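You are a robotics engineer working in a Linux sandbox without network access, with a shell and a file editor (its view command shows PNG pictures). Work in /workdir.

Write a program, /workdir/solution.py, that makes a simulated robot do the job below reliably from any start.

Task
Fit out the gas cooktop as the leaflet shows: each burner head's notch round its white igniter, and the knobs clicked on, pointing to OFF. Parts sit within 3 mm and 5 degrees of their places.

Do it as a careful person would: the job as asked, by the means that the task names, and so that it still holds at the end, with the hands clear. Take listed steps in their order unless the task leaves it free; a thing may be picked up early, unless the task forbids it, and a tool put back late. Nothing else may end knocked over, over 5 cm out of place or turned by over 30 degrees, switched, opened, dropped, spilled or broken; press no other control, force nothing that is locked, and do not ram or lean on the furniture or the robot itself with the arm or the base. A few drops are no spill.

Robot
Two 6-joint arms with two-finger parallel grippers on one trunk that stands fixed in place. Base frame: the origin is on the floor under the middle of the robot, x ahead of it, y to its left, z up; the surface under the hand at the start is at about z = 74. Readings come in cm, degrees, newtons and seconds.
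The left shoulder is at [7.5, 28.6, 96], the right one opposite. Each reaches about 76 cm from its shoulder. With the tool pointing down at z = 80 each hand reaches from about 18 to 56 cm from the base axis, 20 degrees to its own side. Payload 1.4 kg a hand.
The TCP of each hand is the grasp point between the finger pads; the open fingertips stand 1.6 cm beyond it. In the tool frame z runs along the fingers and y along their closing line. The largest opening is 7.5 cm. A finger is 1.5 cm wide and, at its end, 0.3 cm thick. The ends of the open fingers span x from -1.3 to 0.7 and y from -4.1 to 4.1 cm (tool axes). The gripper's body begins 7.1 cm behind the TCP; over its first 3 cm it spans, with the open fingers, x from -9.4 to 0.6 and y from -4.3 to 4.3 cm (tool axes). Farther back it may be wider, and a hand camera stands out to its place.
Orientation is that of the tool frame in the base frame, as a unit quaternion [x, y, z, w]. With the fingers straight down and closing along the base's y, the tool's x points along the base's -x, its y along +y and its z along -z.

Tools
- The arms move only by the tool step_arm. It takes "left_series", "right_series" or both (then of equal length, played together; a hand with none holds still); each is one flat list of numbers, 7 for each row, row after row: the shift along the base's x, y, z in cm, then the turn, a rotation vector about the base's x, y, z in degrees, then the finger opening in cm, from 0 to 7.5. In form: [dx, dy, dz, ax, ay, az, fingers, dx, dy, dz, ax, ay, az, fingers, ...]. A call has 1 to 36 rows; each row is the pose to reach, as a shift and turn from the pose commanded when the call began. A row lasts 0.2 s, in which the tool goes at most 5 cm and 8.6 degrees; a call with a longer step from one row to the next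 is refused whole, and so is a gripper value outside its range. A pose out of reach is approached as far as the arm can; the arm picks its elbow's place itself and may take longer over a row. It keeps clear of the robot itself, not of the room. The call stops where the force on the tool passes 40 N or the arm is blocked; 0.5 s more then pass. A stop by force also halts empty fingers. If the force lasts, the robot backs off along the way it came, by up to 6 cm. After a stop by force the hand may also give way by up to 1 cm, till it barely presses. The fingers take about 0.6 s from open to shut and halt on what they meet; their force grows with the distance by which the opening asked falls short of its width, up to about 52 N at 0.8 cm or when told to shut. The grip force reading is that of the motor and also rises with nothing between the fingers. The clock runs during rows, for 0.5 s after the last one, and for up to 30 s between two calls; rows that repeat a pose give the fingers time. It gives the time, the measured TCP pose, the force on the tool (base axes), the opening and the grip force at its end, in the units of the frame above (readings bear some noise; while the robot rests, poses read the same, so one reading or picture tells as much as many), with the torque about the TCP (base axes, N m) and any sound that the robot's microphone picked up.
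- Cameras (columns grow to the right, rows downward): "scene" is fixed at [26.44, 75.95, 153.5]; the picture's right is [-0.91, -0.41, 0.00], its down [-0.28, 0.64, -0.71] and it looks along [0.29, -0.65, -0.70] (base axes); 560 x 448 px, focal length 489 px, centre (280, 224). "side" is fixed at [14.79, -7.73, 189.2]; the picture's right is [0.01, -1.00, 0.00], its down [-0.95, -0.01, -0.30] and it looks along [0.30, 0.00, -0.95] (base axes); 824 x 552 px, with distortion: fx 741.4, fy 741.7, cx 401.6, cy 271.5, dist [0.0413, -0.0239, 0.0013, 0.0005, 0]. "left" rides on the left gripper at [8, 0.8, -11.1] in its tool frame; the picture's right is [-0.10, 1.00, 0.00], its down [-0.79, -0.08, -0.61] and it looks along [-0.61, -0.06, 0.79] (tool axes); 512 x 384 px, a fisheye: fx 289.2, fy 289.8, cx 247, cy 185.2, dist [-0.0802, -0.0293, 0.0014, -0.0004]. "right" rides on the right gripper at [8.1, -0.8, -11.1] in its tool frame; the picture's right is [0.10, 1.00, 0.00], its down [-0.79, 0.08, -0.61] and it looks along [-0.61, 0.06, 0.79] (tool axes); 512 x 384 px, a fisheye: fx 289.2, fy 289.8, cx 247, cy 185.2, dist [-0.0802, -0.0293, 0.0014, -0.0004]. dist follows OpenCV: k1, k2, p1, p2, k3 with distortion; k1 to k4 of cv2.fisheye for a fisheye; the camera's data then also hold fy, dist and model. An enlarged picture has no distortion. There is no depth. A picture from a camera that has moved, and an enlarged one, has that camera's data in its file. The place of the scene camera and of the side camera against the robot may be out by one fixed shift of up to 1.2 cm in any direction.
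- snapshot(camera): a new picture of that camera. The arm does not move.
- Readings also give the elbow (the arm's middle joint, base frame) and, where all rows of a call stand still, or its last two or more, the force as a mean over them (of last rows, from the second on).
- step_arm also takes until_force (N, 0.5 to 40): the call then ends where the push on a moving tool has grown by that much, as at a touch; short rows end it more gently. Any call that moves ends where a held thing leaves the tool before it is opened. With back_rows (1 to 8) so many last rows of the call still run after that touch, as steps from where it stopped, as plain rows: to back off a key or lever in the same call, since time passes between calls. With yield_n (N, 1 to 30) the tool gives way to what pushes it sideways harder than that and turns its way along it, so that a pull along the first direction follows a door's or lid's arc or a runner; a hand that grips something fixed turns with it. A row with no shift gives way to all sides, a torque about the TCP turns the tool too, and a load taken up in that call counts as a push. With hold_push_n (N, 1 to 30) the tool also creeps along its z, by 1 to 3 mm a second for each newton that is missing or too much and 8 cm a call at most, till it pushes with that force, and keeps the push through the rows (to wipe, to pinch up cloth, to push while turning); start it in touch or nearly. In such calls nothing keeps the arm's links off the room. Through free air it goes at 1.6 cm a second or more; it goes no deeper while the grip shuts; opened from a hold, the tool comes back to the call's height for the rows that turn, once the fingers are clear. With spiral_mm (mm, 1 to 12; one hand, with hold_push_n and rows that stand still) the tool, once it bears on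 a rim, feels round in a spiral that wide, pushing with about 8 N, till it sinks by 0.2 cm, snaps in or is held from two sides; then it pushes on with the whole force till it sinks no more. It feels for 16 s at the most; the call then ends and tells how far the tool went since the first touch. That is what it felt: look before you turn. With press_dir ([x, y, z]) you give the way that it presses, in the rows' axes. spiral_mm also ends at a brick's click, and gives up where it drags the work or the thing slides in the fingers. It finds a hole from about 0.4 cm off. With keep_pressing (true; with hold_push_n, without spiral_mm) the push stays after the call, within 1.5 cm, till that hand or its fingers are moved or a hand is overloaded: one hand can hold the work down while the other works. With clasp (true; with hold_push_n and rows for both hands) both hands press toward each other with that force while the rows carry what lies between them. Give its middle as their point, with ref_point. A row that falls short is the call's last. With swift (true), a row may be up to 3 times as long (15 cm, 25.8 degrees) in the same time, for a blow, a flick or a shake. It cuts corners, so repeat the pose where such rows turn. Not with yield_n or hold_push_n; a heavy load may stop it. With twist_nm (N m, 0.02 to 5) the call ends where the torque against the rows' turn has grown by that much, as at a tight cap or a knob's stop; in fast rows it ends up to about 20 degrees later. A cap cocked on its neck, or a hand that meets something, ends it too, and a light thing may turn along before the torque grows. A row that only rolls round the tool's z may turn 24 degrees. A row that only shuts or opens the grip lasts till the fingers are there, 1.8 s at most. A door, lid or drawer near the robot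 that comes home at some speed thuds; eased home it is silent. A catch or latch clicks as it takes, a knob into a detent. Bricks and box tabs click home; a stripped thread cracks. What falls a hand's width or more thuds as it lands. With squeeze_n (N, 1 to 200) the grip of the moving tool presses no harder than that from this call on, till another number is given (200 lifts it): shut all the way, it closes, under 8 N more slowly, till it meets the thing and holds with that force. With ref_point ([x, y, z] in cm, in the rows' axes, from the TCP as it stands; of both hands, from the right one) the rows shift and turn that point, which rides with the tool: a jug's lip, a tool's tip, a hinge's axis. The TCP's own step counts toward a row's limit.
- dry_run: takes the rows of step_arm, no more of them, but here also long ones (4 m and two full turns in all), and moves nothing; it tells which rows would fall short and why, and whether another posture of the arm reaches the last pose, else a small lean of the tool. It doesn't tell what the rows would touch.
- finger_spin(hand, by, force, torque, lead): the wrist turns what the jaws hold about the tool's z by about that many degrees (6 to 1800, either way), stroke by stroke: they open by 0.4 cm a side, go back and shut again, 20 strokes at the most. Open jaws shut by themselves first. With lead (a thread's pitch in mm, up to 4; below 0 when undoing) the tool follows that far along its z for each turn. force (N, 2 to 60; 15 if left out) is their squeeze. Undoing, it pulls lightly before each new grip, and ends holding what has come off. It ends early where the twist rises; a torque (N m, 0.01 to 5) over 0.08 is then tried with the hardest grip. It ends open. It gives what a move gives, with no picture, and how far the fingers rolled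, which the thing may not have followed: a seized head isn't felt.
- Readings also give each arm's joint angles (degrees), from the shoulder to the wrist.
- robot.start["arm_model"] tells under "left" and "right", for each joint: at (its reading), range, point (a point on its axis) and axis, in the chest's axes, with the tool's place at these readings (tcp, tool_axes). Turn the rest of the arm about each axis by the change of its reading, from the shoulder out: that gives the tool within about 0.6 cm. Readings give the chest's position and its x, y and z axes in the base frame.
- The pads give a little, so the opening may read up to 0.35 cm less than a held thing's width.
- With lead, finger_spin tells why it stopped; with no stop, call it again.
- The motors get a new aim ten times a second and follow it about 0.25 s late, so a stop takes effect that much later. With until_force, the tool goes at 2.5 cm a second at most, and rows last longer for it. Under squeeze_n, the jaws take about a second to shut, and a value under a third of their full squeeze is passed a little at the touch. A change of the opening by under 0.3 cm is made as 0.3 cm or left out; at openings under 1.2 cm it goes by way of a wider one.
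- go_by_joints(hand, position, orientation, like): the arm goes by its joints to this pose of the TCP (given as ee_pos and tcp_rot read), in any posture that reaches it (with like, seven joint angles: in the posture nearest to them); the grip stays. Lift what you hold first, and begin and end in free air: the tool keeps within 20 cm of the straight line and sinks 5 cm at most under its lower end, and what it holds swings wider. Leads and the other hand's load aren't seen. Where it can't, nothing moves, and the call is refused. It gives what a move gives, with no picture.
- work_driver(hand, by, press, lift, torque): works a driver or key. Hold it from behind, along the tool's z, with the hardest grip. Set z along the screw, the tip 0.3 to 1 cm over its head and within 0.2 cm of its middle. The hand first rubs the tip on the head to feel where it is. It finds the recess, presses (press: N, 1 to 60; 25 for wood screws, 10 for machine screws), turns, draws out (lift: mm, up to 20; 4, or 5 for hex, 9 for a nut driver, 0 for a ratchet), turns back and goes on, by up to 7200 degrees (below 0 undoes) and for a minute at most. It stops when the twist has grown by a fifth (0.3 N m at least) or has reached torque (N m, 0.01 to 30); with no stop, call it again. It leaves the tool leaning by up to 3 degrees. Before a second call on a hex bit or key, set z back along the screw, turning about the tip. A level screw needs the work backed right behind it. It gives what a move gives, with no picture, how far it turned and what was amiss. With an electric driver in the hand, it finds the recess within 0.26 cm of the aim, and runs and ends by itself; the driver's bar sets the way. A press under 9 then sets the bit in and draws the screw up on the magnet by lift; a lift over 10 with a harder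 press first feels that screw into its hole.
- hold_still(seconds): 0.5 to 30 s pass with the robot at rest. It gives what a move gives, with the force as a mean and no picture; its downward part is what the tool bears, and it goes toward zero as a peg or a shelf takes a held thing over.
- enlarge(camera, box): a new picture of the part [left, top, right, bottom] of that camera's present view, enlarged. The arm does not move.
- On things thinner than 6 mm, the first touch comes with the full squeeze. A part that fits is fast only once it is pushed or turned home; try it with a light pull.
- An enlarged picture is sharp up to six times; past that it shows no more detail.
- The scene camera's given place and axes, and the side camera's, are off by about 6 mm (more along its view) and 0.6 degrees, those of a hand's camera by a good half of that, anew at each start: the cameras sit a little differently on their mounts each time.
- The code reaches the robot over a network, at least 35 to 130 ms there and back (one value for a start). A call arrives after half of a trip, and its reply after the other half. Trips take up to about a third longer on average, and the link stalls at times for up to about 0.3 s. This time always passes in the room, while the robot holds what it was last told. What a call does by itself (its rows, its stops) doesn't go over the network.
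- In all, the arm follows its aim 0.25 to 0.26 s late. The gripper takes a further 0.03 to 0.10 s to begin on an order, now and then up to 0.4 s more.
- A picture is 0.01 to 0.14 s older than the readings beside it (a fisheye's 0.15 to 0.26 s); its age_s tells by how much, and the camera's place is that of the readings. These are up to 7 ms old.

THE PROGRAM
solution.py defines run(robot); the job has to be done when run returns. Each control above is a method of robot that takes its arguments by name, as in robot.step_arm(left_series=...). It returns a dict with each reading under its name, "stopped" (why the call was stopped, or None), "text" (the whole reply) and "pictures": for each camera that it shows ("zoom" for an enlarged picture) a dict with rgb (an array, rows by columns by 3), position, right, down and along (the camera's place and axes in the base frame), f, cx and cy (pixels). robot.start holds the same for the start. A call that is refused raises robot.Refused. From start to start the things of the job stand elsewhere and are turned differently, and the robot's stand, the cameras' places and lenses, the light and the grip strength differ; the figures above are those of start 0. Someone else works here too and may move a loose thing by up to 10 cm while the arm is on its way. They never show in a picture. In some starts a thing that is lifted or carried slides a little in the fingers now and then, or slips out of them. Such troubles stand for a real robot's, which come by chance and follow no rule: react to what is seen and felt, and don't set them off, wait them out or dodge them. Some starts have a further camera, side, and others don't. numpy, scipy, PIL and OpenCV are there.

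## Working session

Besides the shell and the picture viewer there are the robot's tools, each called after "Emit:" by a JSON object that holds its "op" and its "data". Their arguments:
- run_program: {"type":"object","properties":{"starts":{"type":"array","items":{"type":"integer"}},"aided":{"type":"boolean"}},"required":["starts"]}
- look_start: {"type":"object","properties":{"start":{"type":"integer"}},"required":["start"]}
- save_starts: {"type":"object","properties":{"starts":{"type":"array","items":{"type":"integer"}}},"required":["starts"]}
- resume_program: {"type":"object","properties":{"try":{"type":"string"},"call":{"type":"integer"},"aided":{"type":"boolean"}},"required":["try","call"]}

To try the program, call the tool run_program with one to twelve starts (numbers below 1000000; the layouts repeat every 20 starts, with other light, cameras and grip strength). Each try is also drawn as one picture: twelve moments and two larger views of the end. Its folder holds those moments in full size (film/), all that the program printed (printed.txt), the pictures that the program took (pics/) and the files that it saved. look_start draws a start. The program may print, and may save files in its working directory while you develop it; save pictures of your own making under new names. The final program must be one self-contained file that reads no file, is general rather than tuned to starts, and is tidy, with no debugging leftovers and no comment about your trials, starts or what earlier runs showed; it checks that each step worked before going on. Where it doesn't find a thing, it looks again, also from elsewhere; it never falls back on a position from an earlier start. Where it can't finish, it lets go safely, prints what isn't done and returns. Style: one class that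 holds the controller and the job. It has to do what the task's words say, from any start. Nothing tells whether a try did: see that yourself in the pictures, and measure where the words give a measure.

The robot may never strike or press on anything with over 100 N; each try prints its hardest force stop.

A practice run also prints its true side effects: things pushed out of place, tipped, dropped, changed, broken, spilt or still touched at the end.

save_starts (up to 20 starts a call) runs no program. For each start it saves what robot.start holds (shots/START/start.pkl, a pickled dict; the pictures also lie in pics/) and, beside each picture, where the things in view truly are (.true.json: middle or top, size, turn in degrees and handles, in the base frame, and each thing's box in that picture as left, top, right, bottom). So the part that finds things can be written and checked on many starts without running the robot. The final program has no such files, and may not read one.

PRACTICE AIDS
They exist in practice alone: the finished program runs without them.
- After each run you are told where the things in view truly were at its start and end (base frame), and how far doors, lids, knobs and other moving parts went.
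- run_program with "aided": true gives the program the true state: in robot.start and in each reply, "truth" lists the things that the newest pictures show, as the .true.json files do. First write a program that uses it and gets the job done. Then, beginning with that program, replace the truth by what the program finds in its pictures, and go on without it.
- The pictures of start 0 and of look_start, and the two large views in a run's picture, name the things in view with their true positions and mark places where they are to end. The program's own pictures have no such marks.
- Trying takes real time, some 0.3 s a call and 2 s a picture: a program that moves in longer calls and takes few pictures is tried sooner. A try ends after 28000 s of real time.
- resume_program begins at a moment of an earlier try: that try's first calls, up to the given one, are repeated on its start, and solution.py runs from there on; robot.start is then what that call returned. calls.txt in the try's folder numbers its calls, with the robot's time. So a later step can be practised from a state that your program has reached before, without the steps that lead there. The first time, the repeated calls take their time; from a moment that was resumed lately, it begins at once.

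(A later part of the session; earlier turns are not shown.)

```bash
cd /workdir; mkdir -p tmp; python3 -c "
import pickle, json, numpy as np, cv2
ims=[];sc=[]
for i in range(20):
    s=pickle.load(open(f'shots/{i}/start.pkl','rb'))
    ims.append(s['pictures']['side']['rgb']); sc.append(s['pictures']['scene']['rgb'])
    print(i, s['left_ee_pos'], s['right_ee_pos'], s['chest position'], s['chest axes'][0], {c:(p['rgb'].shape[:2],np.round(p['position'],0).tolist(),p['f']) for c,p in s['pictures'].items() if c in('scene','side')})
    th={}
    for c in ['side','scene','left','right']:
        for t in json.load(open(f'shots/{i}/pics/000_{c}.true.json'))['things']:
            th[(t['name'],tuple(t['centre']))]=t
    for k in sorted(th):
        t=th[k]; print('    ',t['name'],t['centre'],t['size'],t['yaw'],t['tilt'],{a:b for a,b in t.items() if a not in ('name','centre','size','yaw','tilt','box')})
for j in range(5):
    g=[cv2.resize(x,(824,552)) for x in ims[4*j:4*j+4]]
    cv2.imwrite(f'tmp/side{j}.png',np.vstack([np.hstack(g[:2]),np.hstack(g[2:])])[...,::-1])
for j in range(4):
    g=[cv2.resize(x,(560,448)) for x in (sc+sc)[6*j:6*j+6]]
    cv2.imwrite(f'tmp/scene{j}.png',np.vstack([np.hstack(g[:3]),np.hstack(g[3:])])[...,::-1])
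"
```

```text
0 [26.4, 7.43, 97.83] [25.62, -46.88, 97.79] [0.01, -0.02, 96.0] [1.0, -0.0004, 0.0] {'scene': ((448, 560), [26.0, 76.0, 154.0], 488.6), 'side': ((552, 824), [15.0, -8.0, 189.0], 741.4)}
     burner grate [76.7, -40.6, 76.9] [15.6, 15.6, 5.8] 22.0 0 {'foot_top_z': [74.0, 79.8]}
     burner grate [78.0, 32.6, 76.9] [15.6, 15.6, 5.8] 19.0 0 {'foot_top_z': [74.0, 79.8]}
     control knob [43.2, 41.5, 75.2] [3.6, 3.6, 2.4] -172.0 0 {'foot_top_z': [74.0, 76.4]}
     control knob [59.7, 31.7, 75.2] [3.6, 3.6, 2.4] -60.0 0 {'foot_top_z': [74.0, 76.4]}
     large burner cap [41.5, -35.1, 74.7] [5.7, 5.7, 1.4] 114.0 0 {'foot_top_z': [74.0, 75.4]}
     large burner head [45.7, 24.8, 75.2] [5.6, 5.5, 2.5] 43.0 0 {'foot_top_z': [74.0, 76.5]}
     large flame ring [52.1, -43.1, 74.7] [5.4, 5.4, 1.3] -129.0 0 {'foot_top_z': [74.0, 75.3]}
     small burner cap [52.4, -28.5, 74.7] [4.5, 4.5, 1.4] 87.0 0 {'foot_top_z': [74.0, 75.4]}
     small burner head [41.3, 0.5, 75.2] [4.4, 4.3, 2.5] 128.0 0 {'foot_top_z': [74.0, 76.5]}
     small flame ring [40.3, -15.1, 74.7] [4.2, 4.2, 1.3] 81.0 0 {'foot_top_z': [74.0, 75.3]}
1 [22.32, 49.81, 101.25] [26.95, -4.21, 97.87] [-0.0, -0.01, 96.02] [1.0, -0.0004, 0.0] {'scene': ((448, 560), [24.0, -78.0, 154.0], 491.0), 'side': ((552, 824), [33.0, -22.0, 228.0], 691.8)}
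     burner grate [78.5, -42.2, 76.9] [15.6, 15.6, 5.8] -99.0 0 {'foot_top_z': [74.0, 79.8]}
     burner grate [80.2, 31.7, 76.9] [15.6, 15.6, 5.8] -170.0 0 {'foot_top_z': [74.0, 79.8]}
     control knob [55.5, 37.0, 75.2] [3.6, 3.6, 2.4] 124.0 0 {'foot_top_z': [74.0, 76.4]}
     control knob [66.3, 37.9, 75.2] [3.6, 3.6, 2.4] 176.0 0 {'foot_top_z': [74.0, 76.4]}
     large burner cap [55.9, -32.2, 74.7] [5.7, 5.7, 1.4] 29.0 0 {'foot_top_z': [74.0, 75.4]}
     large burner head [57.0, 24.6, 75.2] [5.6, 5.5, 2.5] 143.0 0 {'foot_top_z': [74.0, 76.5]}
     large flame ring [45.3, -26.8, 74.7] [5.4, 5.4, 1.3] -179.0 0 {'foot_top_z': [74.0, 75.3]}
     small burner cap [39.0, -0.7, 74.7] [4.5, 4.5, 1.4] 149.0 0 {'foot_top_z': [74.0, 75.4]}
     small burner head [47.2, 38.5, 75.2] [4.4, 4.3, 2.5] 143.0 0 {'foot_top_z': [74.0, 76.5]}
     small flame ring [61.5, -48.2, 74.7] [4.2, 4.2, 1.3] -6.0 0 {'foot_top_z': [74.0, 75.3]}
2 [33.61, 20.95, 97.81] [26.77, -5.72, 97.84] [0.01, 0.0, 96.0] [1.0, 0.0, 0.0] {'scene': ((448, 560), [15.0, 76.0, 151.0], 479.5), 'side': ((552, 824), [23.0, 4.0, 189.0], 529.7)}
     burner grate [65.0, 34.7, 76.9] [15.6, 15.6, 5.8] 96.0 0 {'foot_top_z': [74.0, 79.8]}
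     burner grate [77.9, -31.8, 76.9] [15.6, 15.6, 5.8] -6.0 0 {'foot_top_z': [74.0, 79.8]}
     control knob [34.8, 30.7, 75.2] [3.6, 3.6, 2.4] -88.0 0 {'foot_top_z': [74.0, 76.4]}
     control knob [68.9, 18.8, 75.2] [3.6, 3.6, 2.4] -155.0 0 {'foot_top_z': [74.0, 76.4]}
     large burner cap [30.6, -35.0, 74.7] [5.7, 5.7, 1.4] 9.0 0 {'foot_top_z': [74.0, 75.4]}
     large burner head [35.1, 22.7, 75.2] [5.6, 5.5, 2.5] 69.0 0 {'foot_top_z': [74.0, 76.5]}
     large flame ring [34.1, 5.8, 74.7] [5.4, 5.4, 1.3] -45.0 0 {'foot_top_z': [74.0, 75.3]}
     small burner cap [30.4, -15.7, 74.7] [4.5, 4.5, 1.4] -138.0 0 {'foot_top_z': [74.0, 75.4]}
     small burner head [32.0, 41.1, 75.2] [4.4, 4.3, 2.5] 80.0 0 {'foot_top_z': [74.0, 76.5]}
     small flame ring [63.1, -28.6, 74.7] [4.2, 4.2, 1.3] 81.0 0 {'foot_top_z': [74.0, 75.3]}
3 [33.45, 31.92, 97.8] [30.25, -38.77, 97.75] [0.0, -0.01, 96.0] [1.0, -0.0004, 0.0] {'scene': ((448, 560), [113.0, 41.0, 170.0], 491.7), 'side': ((552, 824), [12.0, -44.0, 183.0], 681.0)}
     burner grate [59.9, -31.6, 76.9] [15.6, 15.6, 5.8] 86.0 0 {'foot_top_z': [74.0, 79.8]}
     burner grate [65.0, 56.7, 76.9] [15.6, 15.6, 5.8] 61.0 0 {'foot_top_z': [74.0, 79.8]}
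     control knob [28.6, 21.1, 75.2] [3.6, 3.6, 2.4] 54.0 0 {'foot_top_z': [74.0, 76.4]}
     control knob [41.7, 49.6, 75.2] [3.6, 3.6, 2.4] 71.0 0 {'foot_top_z': [74.0, 76.4]}
     large burner cap [60.4, -14.5, 74.7] [5.7, 5.7, 1.4] -36.0 0 {'foot_top_z': [74.0, 75.4]}
     large burner head [36.6, 14.0, 75.2] [5.6, 5.5, 2.5] 34.0 0 {'foot_top_z': [74.0, 76.5]}
     large flame ring [37.7, -27.0, 74.7] [5.4, 5.4, 1.3] 99.0 0 {'foot_top_z': [74.0, 75.3]}
     small burner cap [48.8, -16.8, 74.7] [4.5, 4.5, 1.4] 121.0 0 {'foot_top_z': [74.0, 75.4]}
     small burner head [27.4, 47.8, 75.2] [4.4, 4.3, 2.5] 35.0 0 {'foot_top_z': [74.0, 76.5]}
     small flame ring [37.0, -4.6, 74.7] [4.2, 4.2, 1.3] -30.0 0 {'foot_top_z': [74.0, 75.3]}
4 [28.87, 16.74, 102.78] [27.89, -43.94, 97.68] [0.01, -0.01, 95.99] [1.0, -0.0004, 0.0] {'scene': ((448, 560), [95.0, -77.0, 149.0], 493.9), 'side': ((552, 824), [2.0, 36.0, 226.0], 661.7)}
     burner grate [74.4, 44.0, 76.9] [15.6, 15.6, 5.8] -69.0 0 {'foot_top_z': [74.0, 79.8]}
     burner grate [76.6, -28.4, 76.9] [15.6, 15.6, 5.8] -84.0 0 {'foot_top_z': [74.0, 79.8]}
     control knob [38.3, 11.6, 75.2] [3.6, 3.6, 2.4] 117.0 0 {'foot_top_z': [74.0, 76.4]}
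     control knob [49.3, 47.4, 75.2] [3.6, 3.6, 2.4] 43.0 0 {'foot_top_z': [74.0, 76.4]}
     large burner cap [61.2, -46.4, 74.7] [5.7, 5.7, 1.4] -100.0 0 {'foot_top_z': [74.0, 75.4]}
     large burner head [42.8, 28.2, 75.3] [5.6, 5.5, 2.5] 162.0 3 {'foot_top_z': [73.8, 76.8]}
     large flame ring [56.8, -37.1, 74.7] [5.4, 5.4, 1.3] -85.0 0 {'foot_top_z': [74.0, 75.3]}
     small burner cap [37.5, -1.7, 74.7] [4.5, 4.5, 1.4] 143.0 0 {'foot_top_z': [74.0, 75.4]}
     small burner head [31.0, 36.1, 75.2] [4.4, 4.3, 2.5] 138.0 0 {'foot_top_z': [74.0, 76.5]}
     small flame ring [55.2, -20.4, 74.7] [4.2, 4.2, 1.3] 159.0 0 {'foot_top_z': [74.0, 75.3]}
5 [34.1, 20.19, 97.83] [27.86, -43.61, 102.0] [-0.0, 0.0, 95.99] [1.0, -0.0004, 0.0] {'scene': ((448, 560), [127.0, -4.0, 166.0], 446.1), 'side': ((552, 824), [28.0, -2.0, 198.0], 499.3)}
     burner grate [75.9, 40.6, 76.9] [15.6, 15.6, 5.8] 129.0 0 {'foot_top_z': [74.0, 79.8]}
     burner grate [76.7, -36.4, 76.9] [15.6, 15.6, 5.8] 15.0 0 {'foot_top_z': [74.0, 79.8]}
     control knob [40.6, 23.5, 75.2] [3.6, 3.6, 2.4] -11.0 0 {'foot_top_z': [74.0, 76.4]}
     control knob [69.4, 26.1, 75.2] [3.6, 3.6, 2.4] -93.0 0 {'foot_top_z': [74.0, 76.4]}
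     large burner cap [43.8, -36.2, 74.7] [5.7, 5.7, 1.4] -99.0 0 {'foot_top_z': [74.0, 75.4]}
     large burner head [53.4, 35.0, 75.3] [5.6, 5.5, 2.5] 54.0 3 {'foot_top_z': [73.8, 76.8]}
     large flame ring [52.2, -41.3, 74.7] [5.4, 5.4, 1.3] -83.0 0 {'foot_top_z': [74.0, 75.3]}
     small burner cap [42.4, -11.0, 74.7] [4.5, 4.5, 1.4] 30.0 0 {'foot_top_z': [74.0, 75.4]}
     small burner head [34.0, 19.8, 75.2] [4.4, 4.3, 2.5] -18.0 0 {'foot_top_z': [74.0, 76.5]}
     small flame ring [68.4, -23.0, 74.7] [4.2, 4.2, 1.3] -173.0 0 {'foot_top_z': [74.0, 75.3]}
6 [26.63, 45.13, 102.25] [30.13, -14.17, 102.08] [-0.02, 0.0, 96.01] [1.0, -0.0004, 0.0] {'scene': ((448, 560), [-19.0, -137.0, 194.0], 615.4), 'side': ((552, 824), [52.0, -17.0, 231.0], 589.4)}
     burner grate [63.4, 39.5, 76.9] [15.6, 15.6, 5.8] 13.0 0 {'foot_top_z': [74.0, 79.8]}
     burner grate [69.5, -41.8, 76.9] [15.6, 15.6, 5.8] -35.0 0 {'foot_top_z': [74.0, 79.8]}
     control knob [52.3, 26.4, 75.2] [3.6, 3.6, 2.4] 170.0 0 {'foot_top_z': [74.0, 76.4]}
     control knob [67.8, 23.7, 75.2] [3.6, 3.6, 2.4] -16.0 0 {'foot_top_z': [74.0, 76.4]}
     large burner cap [47.8, -27.0, 74.7] [5.7, 5.7, 1.4] 152.0 0 {'foot_top_z': [74.0, 75.4]}
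     large burner head [41.5, 24.9, 75.3] [5.6, 5.5, 2.5] 124.0 2 {'foot_top_z': [73.9, 76.7]}
     large flame ring [32.8, -2.3, 74.7] [5.4, 5.4, 1.3] -71.0 0 {'foot_top_z': [74.0, 75.3]}
     small burner cap [48.4, -39.4, 74.7] [4.5, 4.5, 1.4] 143.0 0 {'foot_top_z': [74.0, 75.4]}
     small burner head [29.1, 7.0, 75.2] [4.4, 4.3, 2.5] 91.0 0 {'foot_top_z': [74.0, 76.5]}
     small flame ring [28.6, -22.4, 74.7] [4.2, 4.2, 1.3] 111.0 0 {'foot_top_z': [74.0, 75.3]}
7 [31.81, 10.63, 97.83] [27.85, -18.35, 103.32] [-0.0, 0.01, 95.99] [1.0, -0.0004, 0.0] {'scene': ((448, 560), [11.0, -79.0, 156.0], 557.7), 'side': ((552, 824), [73.0, 25.0, 226.0], 574.9)}
     burner grate [69.3, -37.3, 76.9] [15.6, 15.6, 5.8] 143.0 0 {'foot_top_z': [74.0, 79.8]}
     burner grate [69.6, 34.9, 76.9] [15.6, 15.6, 5.8] 74.0 0 {'foot_top_z': [74.0, 79.8]}
     control knob [46.3, 38.4, 75.2] [3.6, 3.6, 2.4] 71.0 0 {'foot_top_z': [74.0, 76.4]}
     control knob [51.4, 22.9, 75.2] [3.6, 3.6, 2.4] -160.0 0 {'foot_top_z': [74.0, 76.4]}
     large burner cap [42.7, -43.0, 74.7] [5.7, 5.7, 1.4] -144.0 0 {'foot_top_z': [74.0, 75.4]}
     large burner head [35.4, -6.1, 75.2] [5.6, 5.5, 2.5] 100.0 0 {'foot_top_z': [74.0, 76.5]}
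     large flame ring [37.8, -15.7, 74.7] [5.4, 5.4, 1.3] -8.0 0 {'foot_top_z': [74.0, 75.3]}
     small burner cap [51.2, -29.8, 74.7] [4.5, 4.5, 1.4] 53.0 0 {'foot_top_z': [74.0, 75.4]}
     small burner head [28.9, 18.9, 75.2] [4.4, 4.3, 2.5] -125.0 0 {'foot_top_z': [74.0, 76.5]}
     small flame ring [34.5, -27.8, 74.7] [4.2, 4.2, 1.3] -70.0 0 {'foot_top_z': [74.0, 75.3]}
8 [25.77, 46.81, 103.11] [26.65, -45.83, 97.71] [0.0, 0.01, 96.01] [1.0, -0.0004, 0.0] {'scene': ((448, 560), [-16.0, -115.0, 218.0], 615.4), 'side': ((552, 824), [20.0, -28.0, 190.0], 577.8)}
     burner grate [76.3, 30.6, 76.9] [15.6, 15.6, 5.8] -175.0 0 {'foot_top_z': [74.0, 79.8]}
     burner grate [76.7, -48.6, 76.9] [15.6, 15.6, 5.8] 10.0 0 {'foot_top_z': [74.0, 79.8]}
     control knob [57.8, 19.2, 75.2] [3.6, 3.6, 2.4] -74.0 0 {'foot_top_z': [74.0, 76.4]}
     control knob [60.7, 29.2, 75.2] [3.6, 3.6, 2.4] 147.0 0 {'foot_top_z': [74.0, 76.4]}
     large burner cap [55.3, -48.5, 74.7] [5.7, 5.7, 1.4] -117.0 0 {'foot_top_z': [74.0, 75.4]}
     large burner head [33.4, 32.9, 75.2] [5.6, 5.5, 2.5] -82.0 0 {'foot_top_z': [74.0, 76.5]}
     large flame ring [33.0, -29.1, 74.7] [5.4, 5.4, 1.3] -88.0 0 {'foot_top_z': [74.0, 75.3]}
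     small burner cap [36.3, -18.9, 74.7] [4.5, 4.5, 1.4] 73.0 0 {'foot_top_z': [74.0, 75.4]}
     small burner head [51.6, 29.7, 75.2] [4.4, 4.3, 2.5] -58.0 0 {'foot_top_z': [74.0, 76.5]}
     small flame ring [42.9, -41.6, 74.7] [4.2, 4.2, 1.3] -74.0 0 {'foot_top_z': [74.0, 75.3]}
9 [26.92, 5.51, 97.82] [21.39, -51.17, 97.86] [-0.01, 0.0, 96.0] [1.0, -0.0004, 0.0] {'scene': ((448, 560), [115.0, -18.0, 175.0], 447.2), 'side': ((552, 824), [6.0, -9.0, 228.0], 741.4)}
     burner grate [70.0, 32.3, 76.9] [15.6, 15.6, 5.8] -38.0 0 {'foot_top_z': [74.0, 79.8]}
     burner grate [75.0, -49.7, 76.9] [15.6, 15.6, 5.8] -155.0 0 {'foot_top_z': [74.0, 79.8]}
     control knob [32.9, 9.1, 75.2] [3.6, 3.6, 2.4] -93.0 0 {'foot_top_z': [74.0, 76.4]}
     control knob [68.2, -9.7, 75.2] [3.6, 3.6, 2.4] -169.0 0 {'foot_top_z': [74.0, 76.4]}
     large burner cap [53.1, -38.2, 74.7] [5.7, 5.7, 1.4] -111.0 0 {'foot_top_z': [74.0, 75.4]}
     large burner head [34.7, 0.4, 75.2] [5.6, 5.5, 2.5] -126.0 0 {'foot_top_z': [74.0, 76.5]}
     large flame ring [27.9, -11.6, 74.7] [5.4, 5.4, 1.3] -60.0 0 {'foot_top_z': [74.0, 75.3]}
     small burner cap [39.6, -44.1, 74.7] [4.5, 4.5, 1.4] -162.0 0 {'foot_top_z': [74.0, 75.4]}
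     small burner head [35.1, 24.2, 75.2] [4.4, 4.3, 2.5] -15.0 0 {'foot_top_z': [74.0, 76.5]}
     small flame ring [46.3, -55.4, 74.7] [4.2, 4.2, 1.3] -143.0 0 {'foot_top_z': [74.0, 75.3]}
10 [33.13, 21.56, 97.83] [27.4, -43.91, 97.55] [0.01, 0.0, 95.99] [1.0, -0.0004, 0.0] {'scene': ((448, 560), [124.0, 14.0, 152.0], 468.6), 'side': ((552, 824), [3.0, 2.0, 189.0], 660.1)}
     burner grate [63.1, -32.5, 76.9] [15.6, 15.6, 5.8] -104.0 0 {'foot_top_z': [74.0, 79.8]}
     burner grate [70.0, 37.0, 76.9] [15.6, 15.6, 5.8] 169.0 0 {'foot_top_z': [74.0, 79.8]}
     control knob [37.5, 30.4, 75.2] [3.6, 3.6, 2.4] -91.0 0 {'foot_top_z': [74.0, 76.4]}
     control knob [39.5, 22.9, 75.2] [3.6, 3.6, 2.4] 92.0 0 {'foot_top_z': [74.0, 76.4]}
     large burner cap [48.1, -32.8, 74.7] [5.7, 5.7, 1.4] -173.0 0 {'foot_top_z': [74.0, 75.4]}
     large burner head [26.5, 27.5, 75.2] [5.6, 5.5, 2.5] 77.0 0 {'foot_top_z': [74.0, 76.5]}
     large flame ring [31.3, -3.1, 74.7] [5.4, 5.4, 1.3] -34.0 0 {'foot_top_z': [74.0, 75.3]}
     small burner cap [42.0, -41.8, 74.7] [4.5, 4.5, 1.4] -110.0 0 {'foot_top_z': [74.0, 75.4]}
     small burner head [48.3, 47.4, 75.2] [4.4, 4.3, 2.5] 174.0 0 {'foot_top_z': [74.0, 76.5]}
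     small flame ring [42.2, -23.4, 74.7] [4.2, 4.2, 1.3] 159.0 0 {'foot_top_z': [74.0, 75.3]}
11 [27.08, 44.72, 102.38] [28.4, -17.6, 101.5] [-0.0, -0.0, 96.0] [1.0, -0.0004, 0.0] {'scene': ((448, 560), [81.0, -77.0, 162.0], 470.6), 'side': ((552, 824), [5.0, -116.0, 165.0], 741.4)}
     burner grate [74.4, 33.7, 76.9] [15.6, 15.6, 5.8] -51.0 0 {'foot_top_z': [74.0, 79.8]}
     burner grate [75.4, -36.5, 76.9] [15.6, 15.6, 5.8] -140.0 0 {'foot_top_z': [74.0, 79.8]}
     control knob [35.7, 23.4, 75.2] [3.6, 3.6, 2.4] -140.0 0 {'foot_top_z': [74.0, 76.4]}
     control knob [53.5, 40.5, 75.2] [3.6, 3.6, 2.4] 40.0 0 {'foot_top_z': [74.0, 76.4]}
     large burner cap [45.4, -47.9, 74.7] [5.7, 5.7, 1.4] -161.0 0 {'foot_top_z': [74.0, 75.4]}
     large burner head [36.0, 10.0, 75.2] [5.6, 5.5, 2.5] -132.0 0 {'foot_top_z': [74.0, 76.5]}
     large flame ring [31.5, -24.9, 74.7] [5.4, 5.4, 1.3] -172.0 0 {'foot_top_z': [74.0, 75.3]}
     small burner cap [52.5, -26.3, 74.7] [4.5, 4.5, 1.4] 177.0 0 {'foot_top_z': [74.0, 75.4]}
     small burner head [50.5, 24.4, 75.2] [4.4, 4.3, 2.5] 149.0 0 {'foot_top_z': [74.0, 76.5]}
     small flame ring [31.5, -13.1, 74.7] [4.2, 4.2, 1.3] 18.0 0 {'foot_top_z': [74.0, 75.3]}
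12 [25.79, 46.55, 97.6] [26.23, -45.75, 97.76] [-0.0, 0.01, 96.02] [1.0, -0.0004, 0.0] {'scene': ((448, 560), [97.0, -62.0, 156.0], 483.1), 'side': ((552, 824), [13.0, -8.0, 187.0], 637.0)}
     burner grate [73.2, 38.4, 76.9] [15.6, 15.6, 5.8] -95.0 0 {'foot_top_z': [74.0, 79.8]}
     burner grate [74.2, -34.7, 76.9] [15.6, 15.6, 5.8] 96.0 0 {'foot_top_z': [74.0, 79.8]}
     control knob [32.1, -0.7, 75.2] [3.6, 3.6, 2.4] 131.0 0 {'foot_top_z': [74.0, 76.4]}
     control knob [59.2, 43.1, 75.2] [3.6, 3.6, 2.4] -43.0 0 {'foot_top_z': [74.0, 76.4]}
     large burner cap [54.5, -38.6, 74.7] [5.7, 5.7, 1.4] -139.0 0 {'foot_top_z': [74.0, 75.4]}
     large burner head [50.3, 39.3, 75.2] [5.6, 5.5, 2.5] 83.0 0 {'foot_top_z': [74.0, 76.5]}
     large flame ring [35.1, -8.9, 74.7] [5.4, 5.4, 1.3] 57.0 0 {'foot_top_z': [74.0, 75.3]}
     small burner cap [59.2, -24.5, 74.7] [4.5, 4.5, 1.4] 65.0 0 {'foot_top_z': [74.0, 75.4]}
     small burner head [42.1, 26.5, 75.3] [4.4, 4.3, 2.5] -25.0 2 {'foot_top_z': [73.9, 76.6]}
     small flame ring [41.6, -37.6, 74.7] [4.2, 4.2, 1.3] -126.0 0 {'foot_top_z': [74.0, 75.3]}
13 [33.95, 27.91, 97.81] [27.26, -0.11, 97.89] [0.01, 0.0, 96.0] [1.0, -0.0004, 0.0] {'scene': ((448, 560), [12.0, 120.0, 171.0], 615.4), 'side': ((552, 824), [62.0, 17.0, 197.0], 520.5)}
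     burner grate [67.6, 51.2, 76.9] [15.6, 15.6, 5.8] -121.0 0 {'foot_top_z': [74.0, 79.8]}
     burner grate [78.8, -28.4, 76.9] [15.6, 15.6, 5.8] -161.0 0 {'foot_top_z': [74.0, 79.8]}
     control knob [28.0, 26.2, 75.2] [3.6, 3.6, 2.4] 29.0 0 {'foot_top_z': [74.0, 76.4]}
     control knob [41.3, 40.6, 75.2] [3.6, 3.6, 2.4] 88.0 0 {'foot_top_z': [74.0, 76.4]}
     large burner cap [59.9, -20.6, 74.7] [5.7, 5.7, 1.4] -176.0 0 {'foot_top_z': [74.0, 75.4]}
     large burner head [31.9, 12.8, 75.2] [5.6, 5.5, 2.5] -3.0 0 {'foot_top_z': [74.0, 76.5]}
     large flame ring [29.3, -4.7, 74.7] [5.4, 5.4, 1.3] 159.0 0 {'foot_top_z': [74.0, 75.3]}
     small burner cap [37.0, 4.0, 74.7] [4.5, 4.5, 1.4] -93.0 0 {'foot_top_z': [74.0, 75.4]}
     small burner head [47.5, 47.5, 75.3] [4.4, 4.3, 2.5] -130.0 3 {'foot_top_z': [73.9, 76.7]}
     small flame ring [52.5, -38.2, 74.7] [4.2, 4.2, 1.3] -38.0 0 {'foot_top_z': [74.0, 75.3]}
14 [27.63, 43.68, 97.61] [24.16, -48.3, 97.72] [0.01, -0.01, 96.0] [1.0, -0.0004, 0.0] {'scene': ((448, 560), [-5.0, 128.0, 194.0], 615.4), 'side': ((552, 824), [68.0, -24.0, 190.0], 471.1)}
     burner grate [66.7, 32.0, 76.9] [15.6, 15.6, 5.8] 46.0 0 {'foot_top_z': [74.0, 79.8]}
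     burner grate [76.9, -43.1, 76.9] [15.6, 15.6, 5.8] -48.0 0 {'foot_top_z': [74.0, 79.8]}
     control knob [35.1, 19.0, 75.2] [3.6, 3.6, 2.4] 124.0 0 {'foot_top_z': [74.0, 76.4]}
     control knob [55.5, 16.1, 75.2] [3.6, 3.6, 2.4] 108.0 0 {'foot_top_z': [74.0, 76.4]}
     large burner cap [50.1, -32.3, 74.7] [5.7, 5.7, 1.4] 55.0 0 {'foot_top_z': [74.0, 75.4]}
     large burner head [45.8, 32.5, 75.3] [5.6, 5.5, 2.5] -31.0 3 {'foot_top_z': [73.8, 76.8]}
     large flame ring [45.3, -41.6, 74.7] [5.4, 5.4, 1.3] -109.0 0 {'foot_top_z': [74.0, 75.3]}
     small burner cap [42.8, -51.2, 74.7] [4.5, 4.5, 1.4] 35.0 0 {'foot_top_z': [74.0, 75.4]}
     small burner head [36.5, 10.1, 75.2] [4.4, 4.3, 2.5] -131.0 0 {'foot_top_z': [74.0, 76.5]}
     small flame ring [54.6, -45.3, 74.7] [4.2, 4.2, 1.3] 86.0 0 {'foot_top_z': [74.0, 75.3]}
15 [28.18, 43.48, 97.7] [30.03, -14.61, 97.83] [0.02, -0.01, 95.99] [1.0, -0.0004, 0.0] {'scene': ((448, 560), [21.0, -89.0, 144.0], 516.8), 'side': ((552, 824), [15.0, 5.0, 188.0], 637.8)}
     burner grate [74.8, -45.6, 76.9] [15.6, 15.6, 5.8] -53.0 0 {'foot_top_z': [74.0, 79.8]}
     burner grate [77.3, 26.4, 76.9] [15.6, 15.6, 5.8] 95.0 0 {'foot_top_z': [74.0, 79.8]}
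     control knob [46.2, 19.2, 75.2] [3.6, 3.6, 2.4] -5.0 0 {'foot_top_z': [74.0, 76.4]}
     control knob [58.8, 22.5, 75.2] [3.6, 3.6, 2.4] -104.0 0 {'foot_top_z': [74.0, 76.4]}
     large burner cap [35.9, -16.3, 74.7] [5.7, 5.7, 1.4] 115.0 0 {'foot_top_z': [74.0, 75.4]}
     large burner head [38.7, -6.9, 75.2] [5.6, 5.5, 2.5] -162.0 0 {'foot_top_z': [74.0, 76.5]}
     large flame ring [33.4, -33.3, 74.7] [5.4, 5.4, 1.3] 47.0 0 {'foot_top_z': [74.0, 75.3]}
     small burner cap [58.3, -37.6, 74.7] [4.5, 4.5, 1.4] 80.0 0 {'foot_top_z': [74.0, 75.4]}
     small burner head [35.5, 6.1, 75.2] [4.4, 4.3, 2.5] -135.0 0 {'foot_top_z': [74.0, 76.5]}
     small flame ring [40.0, -47.6, 74.7] [4.2, 4.2, 1.3] 61.0 0 {'foot_top_z': [74.0, 75.3]}
16 [28.36, 42.78, 99.99] [23.21, -49.25, 97.7] [-0.0, 0.0, 95.99] [1.0, -0.0004, 0.0] {'scene': ((448, 560), [73.0, 51.0, 178.0], 366.5), 'side': ((552, 824), [9.0, 98.0, 180.0], 741.4)}
     burner grate [71.7, 31.1, 76.9] [15.6, 15.6, 5.8] 150.0 0 {'foot_top_z': [74.0, 79.8]}
     burner grate [73.3, -41.4, 76.9] [15.6, 15.6, 5.8] -178.0 0 {'foot_top_z': [74.0, 79.8]}
     control knob [34.9, 18.1, 75.2] [3.6, 3.6, 2.4] 14.0 0 {'foot_top_z': [74.0, 76.4]}
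     control knob [45.3, 39.3, 75.2] [3.6, 3.6, 2.4] -85.0 0 {'foot_top_z': [74.0, 76.4]}
     large burner cap [34.6, -29.7, 74.7] [5.7, 5.7, 1.4] 56.0 0 {'foot_top_z': [74.0, 75.4]}
     large burner head [32.6, 7.4, 75.2] [5.6, 5.5, 2.5] -32.0 0 {'foot_top_z': [74.0, 76.5]}
     large flame ring [53.4, -43.5, 74.7] [5.4, 5.4, 1.3] 66.0 0 {'foot_top_z': [74.0, 75.3]}
     small burner cap [61.4, -53.8, 74.7] [4.5, 4.5, 1.4] 174.0 0 {'foot_top_z': [74.0, 75.4]}
     small burner head [53.4, 21.7, 75.2] [4.4, 4.3, 2.5] -33.0 0 {'foot_top_z': [74.0, 76.5]}
     small flame ring [44.7, -39.1, 74.7] [4.2, 4.2, 1.3] 158.0 0 {'foot_top_z': [74.0, 75.3]}
17 [34.21, 19.73, 97.82] [26.91, -4.57, 97.86] [0.0, 0.0, 96.01] [1.0, -0.0004, 0.0] {'scene': ((448, 560), [111.0, -27.0, 155.0], 441.7), 'side': ((552, 824), [20.0, 24.0, 189.0], 453.3)}
     burner grate [61.6, -21.9, 76.9] [15.6, 15.6, 5.8] -102.0 0 {'foot_top_z': [74.0, 79.8]}
     burner grate [65.5, 41.0, 76.9] [15.6, 15.6, 5.8] 16.0 0 {'foot_top_z': [74.0, 79.8]}
     control knob [30.9, 32.0, 75.2] [3.6, 3.6, 2.4] -171.0 0 {'foot_top_z': [74.0, 76.4]}
     control knob [31.4, 10.3, 75.2] [3.6, 3.6, 2.4] -132.0 0 {'foot_top_z': [74.0, 76.4]}
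     large burner cap [65.7, -36.9, 74.7] [5.7, 5.7, 1.4] -3.0 0 {'foot_top_z': [74.0, 75.4]}
     large burner head [49.9, 37.0, 75.3] [5.6, 5.5, 2.5] -100.0 2 {'foot_top_z': [73.9, 76.6]}
     large flame ring [36.9, 3.1, 74.7] [5.4, 5.4, 1.3] -169.0 0 {'foot_top_z': [74.0, 75.3]}
     small burner cap [32.4, -22.2, 74.7] [4.5, 4.5, 1.4] 115.0 0 {'foot_top_z': [74.0, 75.4]}
     small burner head [46.7, 52.4, 75.2] [4.4, 4.3, 2.5] -26.0 0 {'foot_top_z': [74.0, 76.5]}
     small flame ring [53.1, -35.2, 74.7] [4.2, 4.2, 1.3] 5.0 0 {'foot_top_z': [74.0, 75.3]}
18 [25.11, 10.58, 101.6] [27.28, -44.36, 100.49] [0.0, 0.0, 96.01] [1.0, 0.0, 0.0] {'scene': ((448, 560), [95.0, -101.0, 166.0], 615.4), 'side': ((552, 824), [23.0, 6.0, 192.0], 651.9)}
     burner grate [68.7, 42.8, 76.9] [15.6, 15.6, 5.8] -93.0 0 {'foot_top_z': [74.0, 79.8]}
     burner grate [79.2, -30.9, 76.9] [15.6, 15.6, 5.8] -179.0 0 {'foot_top_z': [74.0, 79.8]}
     control knob [31.8, 9.0, 75.2] [3.6, 3.6, 2.4] -86.0 0 {'foot_top_z': [74.0, 76.4]}
     control knob [40.5, 44.1, 75.2] [3.6, 3.6, 2.4] 116.0 0 {'foot_top_z': [74.0, 76.4]}
     large burner cap [45.3, -39.7, 74.7] [5.7, 5.7, 1.4] 39.0 0 {'foot_top_z': [74.0, 75.4]}
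     large burner head [30.6, 25.9, 75.2] [5.6, 5.5, 2.5] 165.0 0 {'foot_top_z': [74.0, 76.5]}
     large flame ring [45.3, -20.6, 74.7] [5.4, 5.4, 1.3] 75.0 0 {'foot_top_z': [74.0, 75.3]}
     small burner cap [36.6, -13.6, 74.7] [4.5, 4.5, 1.4] 162.0 0 {'foot_top_z': [74.0, 75.4]}
     small burner head [50.0, 35.3, 75.2] [4.4, 4.3, 2.5] 180.0 0 {'foot_top_z': [74.0, 76.5]}
     small flame ring [38.0, -2.8, 74.7] [4.2, 4.2, 1.3] 71.0 0 {'foot_top_z': [74.0, 75.3]}
19 [26.6, 45.35, 102.68] [30.42, -13.69, 97.86] [-0.0, -0.01, 96.01] [1.0, -0.0004, 0.0] {'scene': ((448, 560), [97.0, 57.0, 143.0], 417.5), 'side': ((552, 824), [-7.0, 15.0, 218.0], 741.4)}
     burner grate [62.8, -52.7, 76.9] [15.6, 15.6, 5.8] 20.0 0 {'foot_top_z': [74.0, 79.8]}
     burner grate [66.3, 24.6, 76.9] [15.6, 15.6, 5.8] 0.0 0 {'foot_top_z': [74.0, 79.8]}
     control knob [30.8, 16.4, 75.2] [3.6, 3.6, 2.4] -14.0 0 {'foot_top_z': [74.0, 76.4]}
     control knob [51.2, 39.5, 75.2] [3.6, 3.6, 2.4] 5.0 0 {'foot_top_z': [74.0, 76.4]}
     large burner cap [29.9, -28.4, 74.7] [5.7, 5.7, 1.4] 23.0 0 {'foot_top_z': [74.0, 75.4]}
     large burner head [33.8, -4.1, 75.2] [5.6, 5.5, 2.5] 73.0 0 {'foot_top_z': [74.0, 76.5]}
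     large flame ring [46.2, -41.0, 74.7] [5.4, 5.4, 1.3] -136.0 0 {'foot_top_z': [74.0, 75.3]}
     small burner cap [58.0, -36.2, 74.7] [4.5, 4.5, 1.4] 47.0 0 {'foot_top_z': [74.0, 75.4]}
     small burner head [42.7, 26.4, 75.3] [4.4, 4.3, 2.5] -46.0 3 {'foot_top_z': [73.9, 76.7]}
     small flame ring [37.2, -16.3, 74.7] [4.2, 4.2, 1.3] 118.0 0 {'foot_top_z': [74.0, 75.3]}
```

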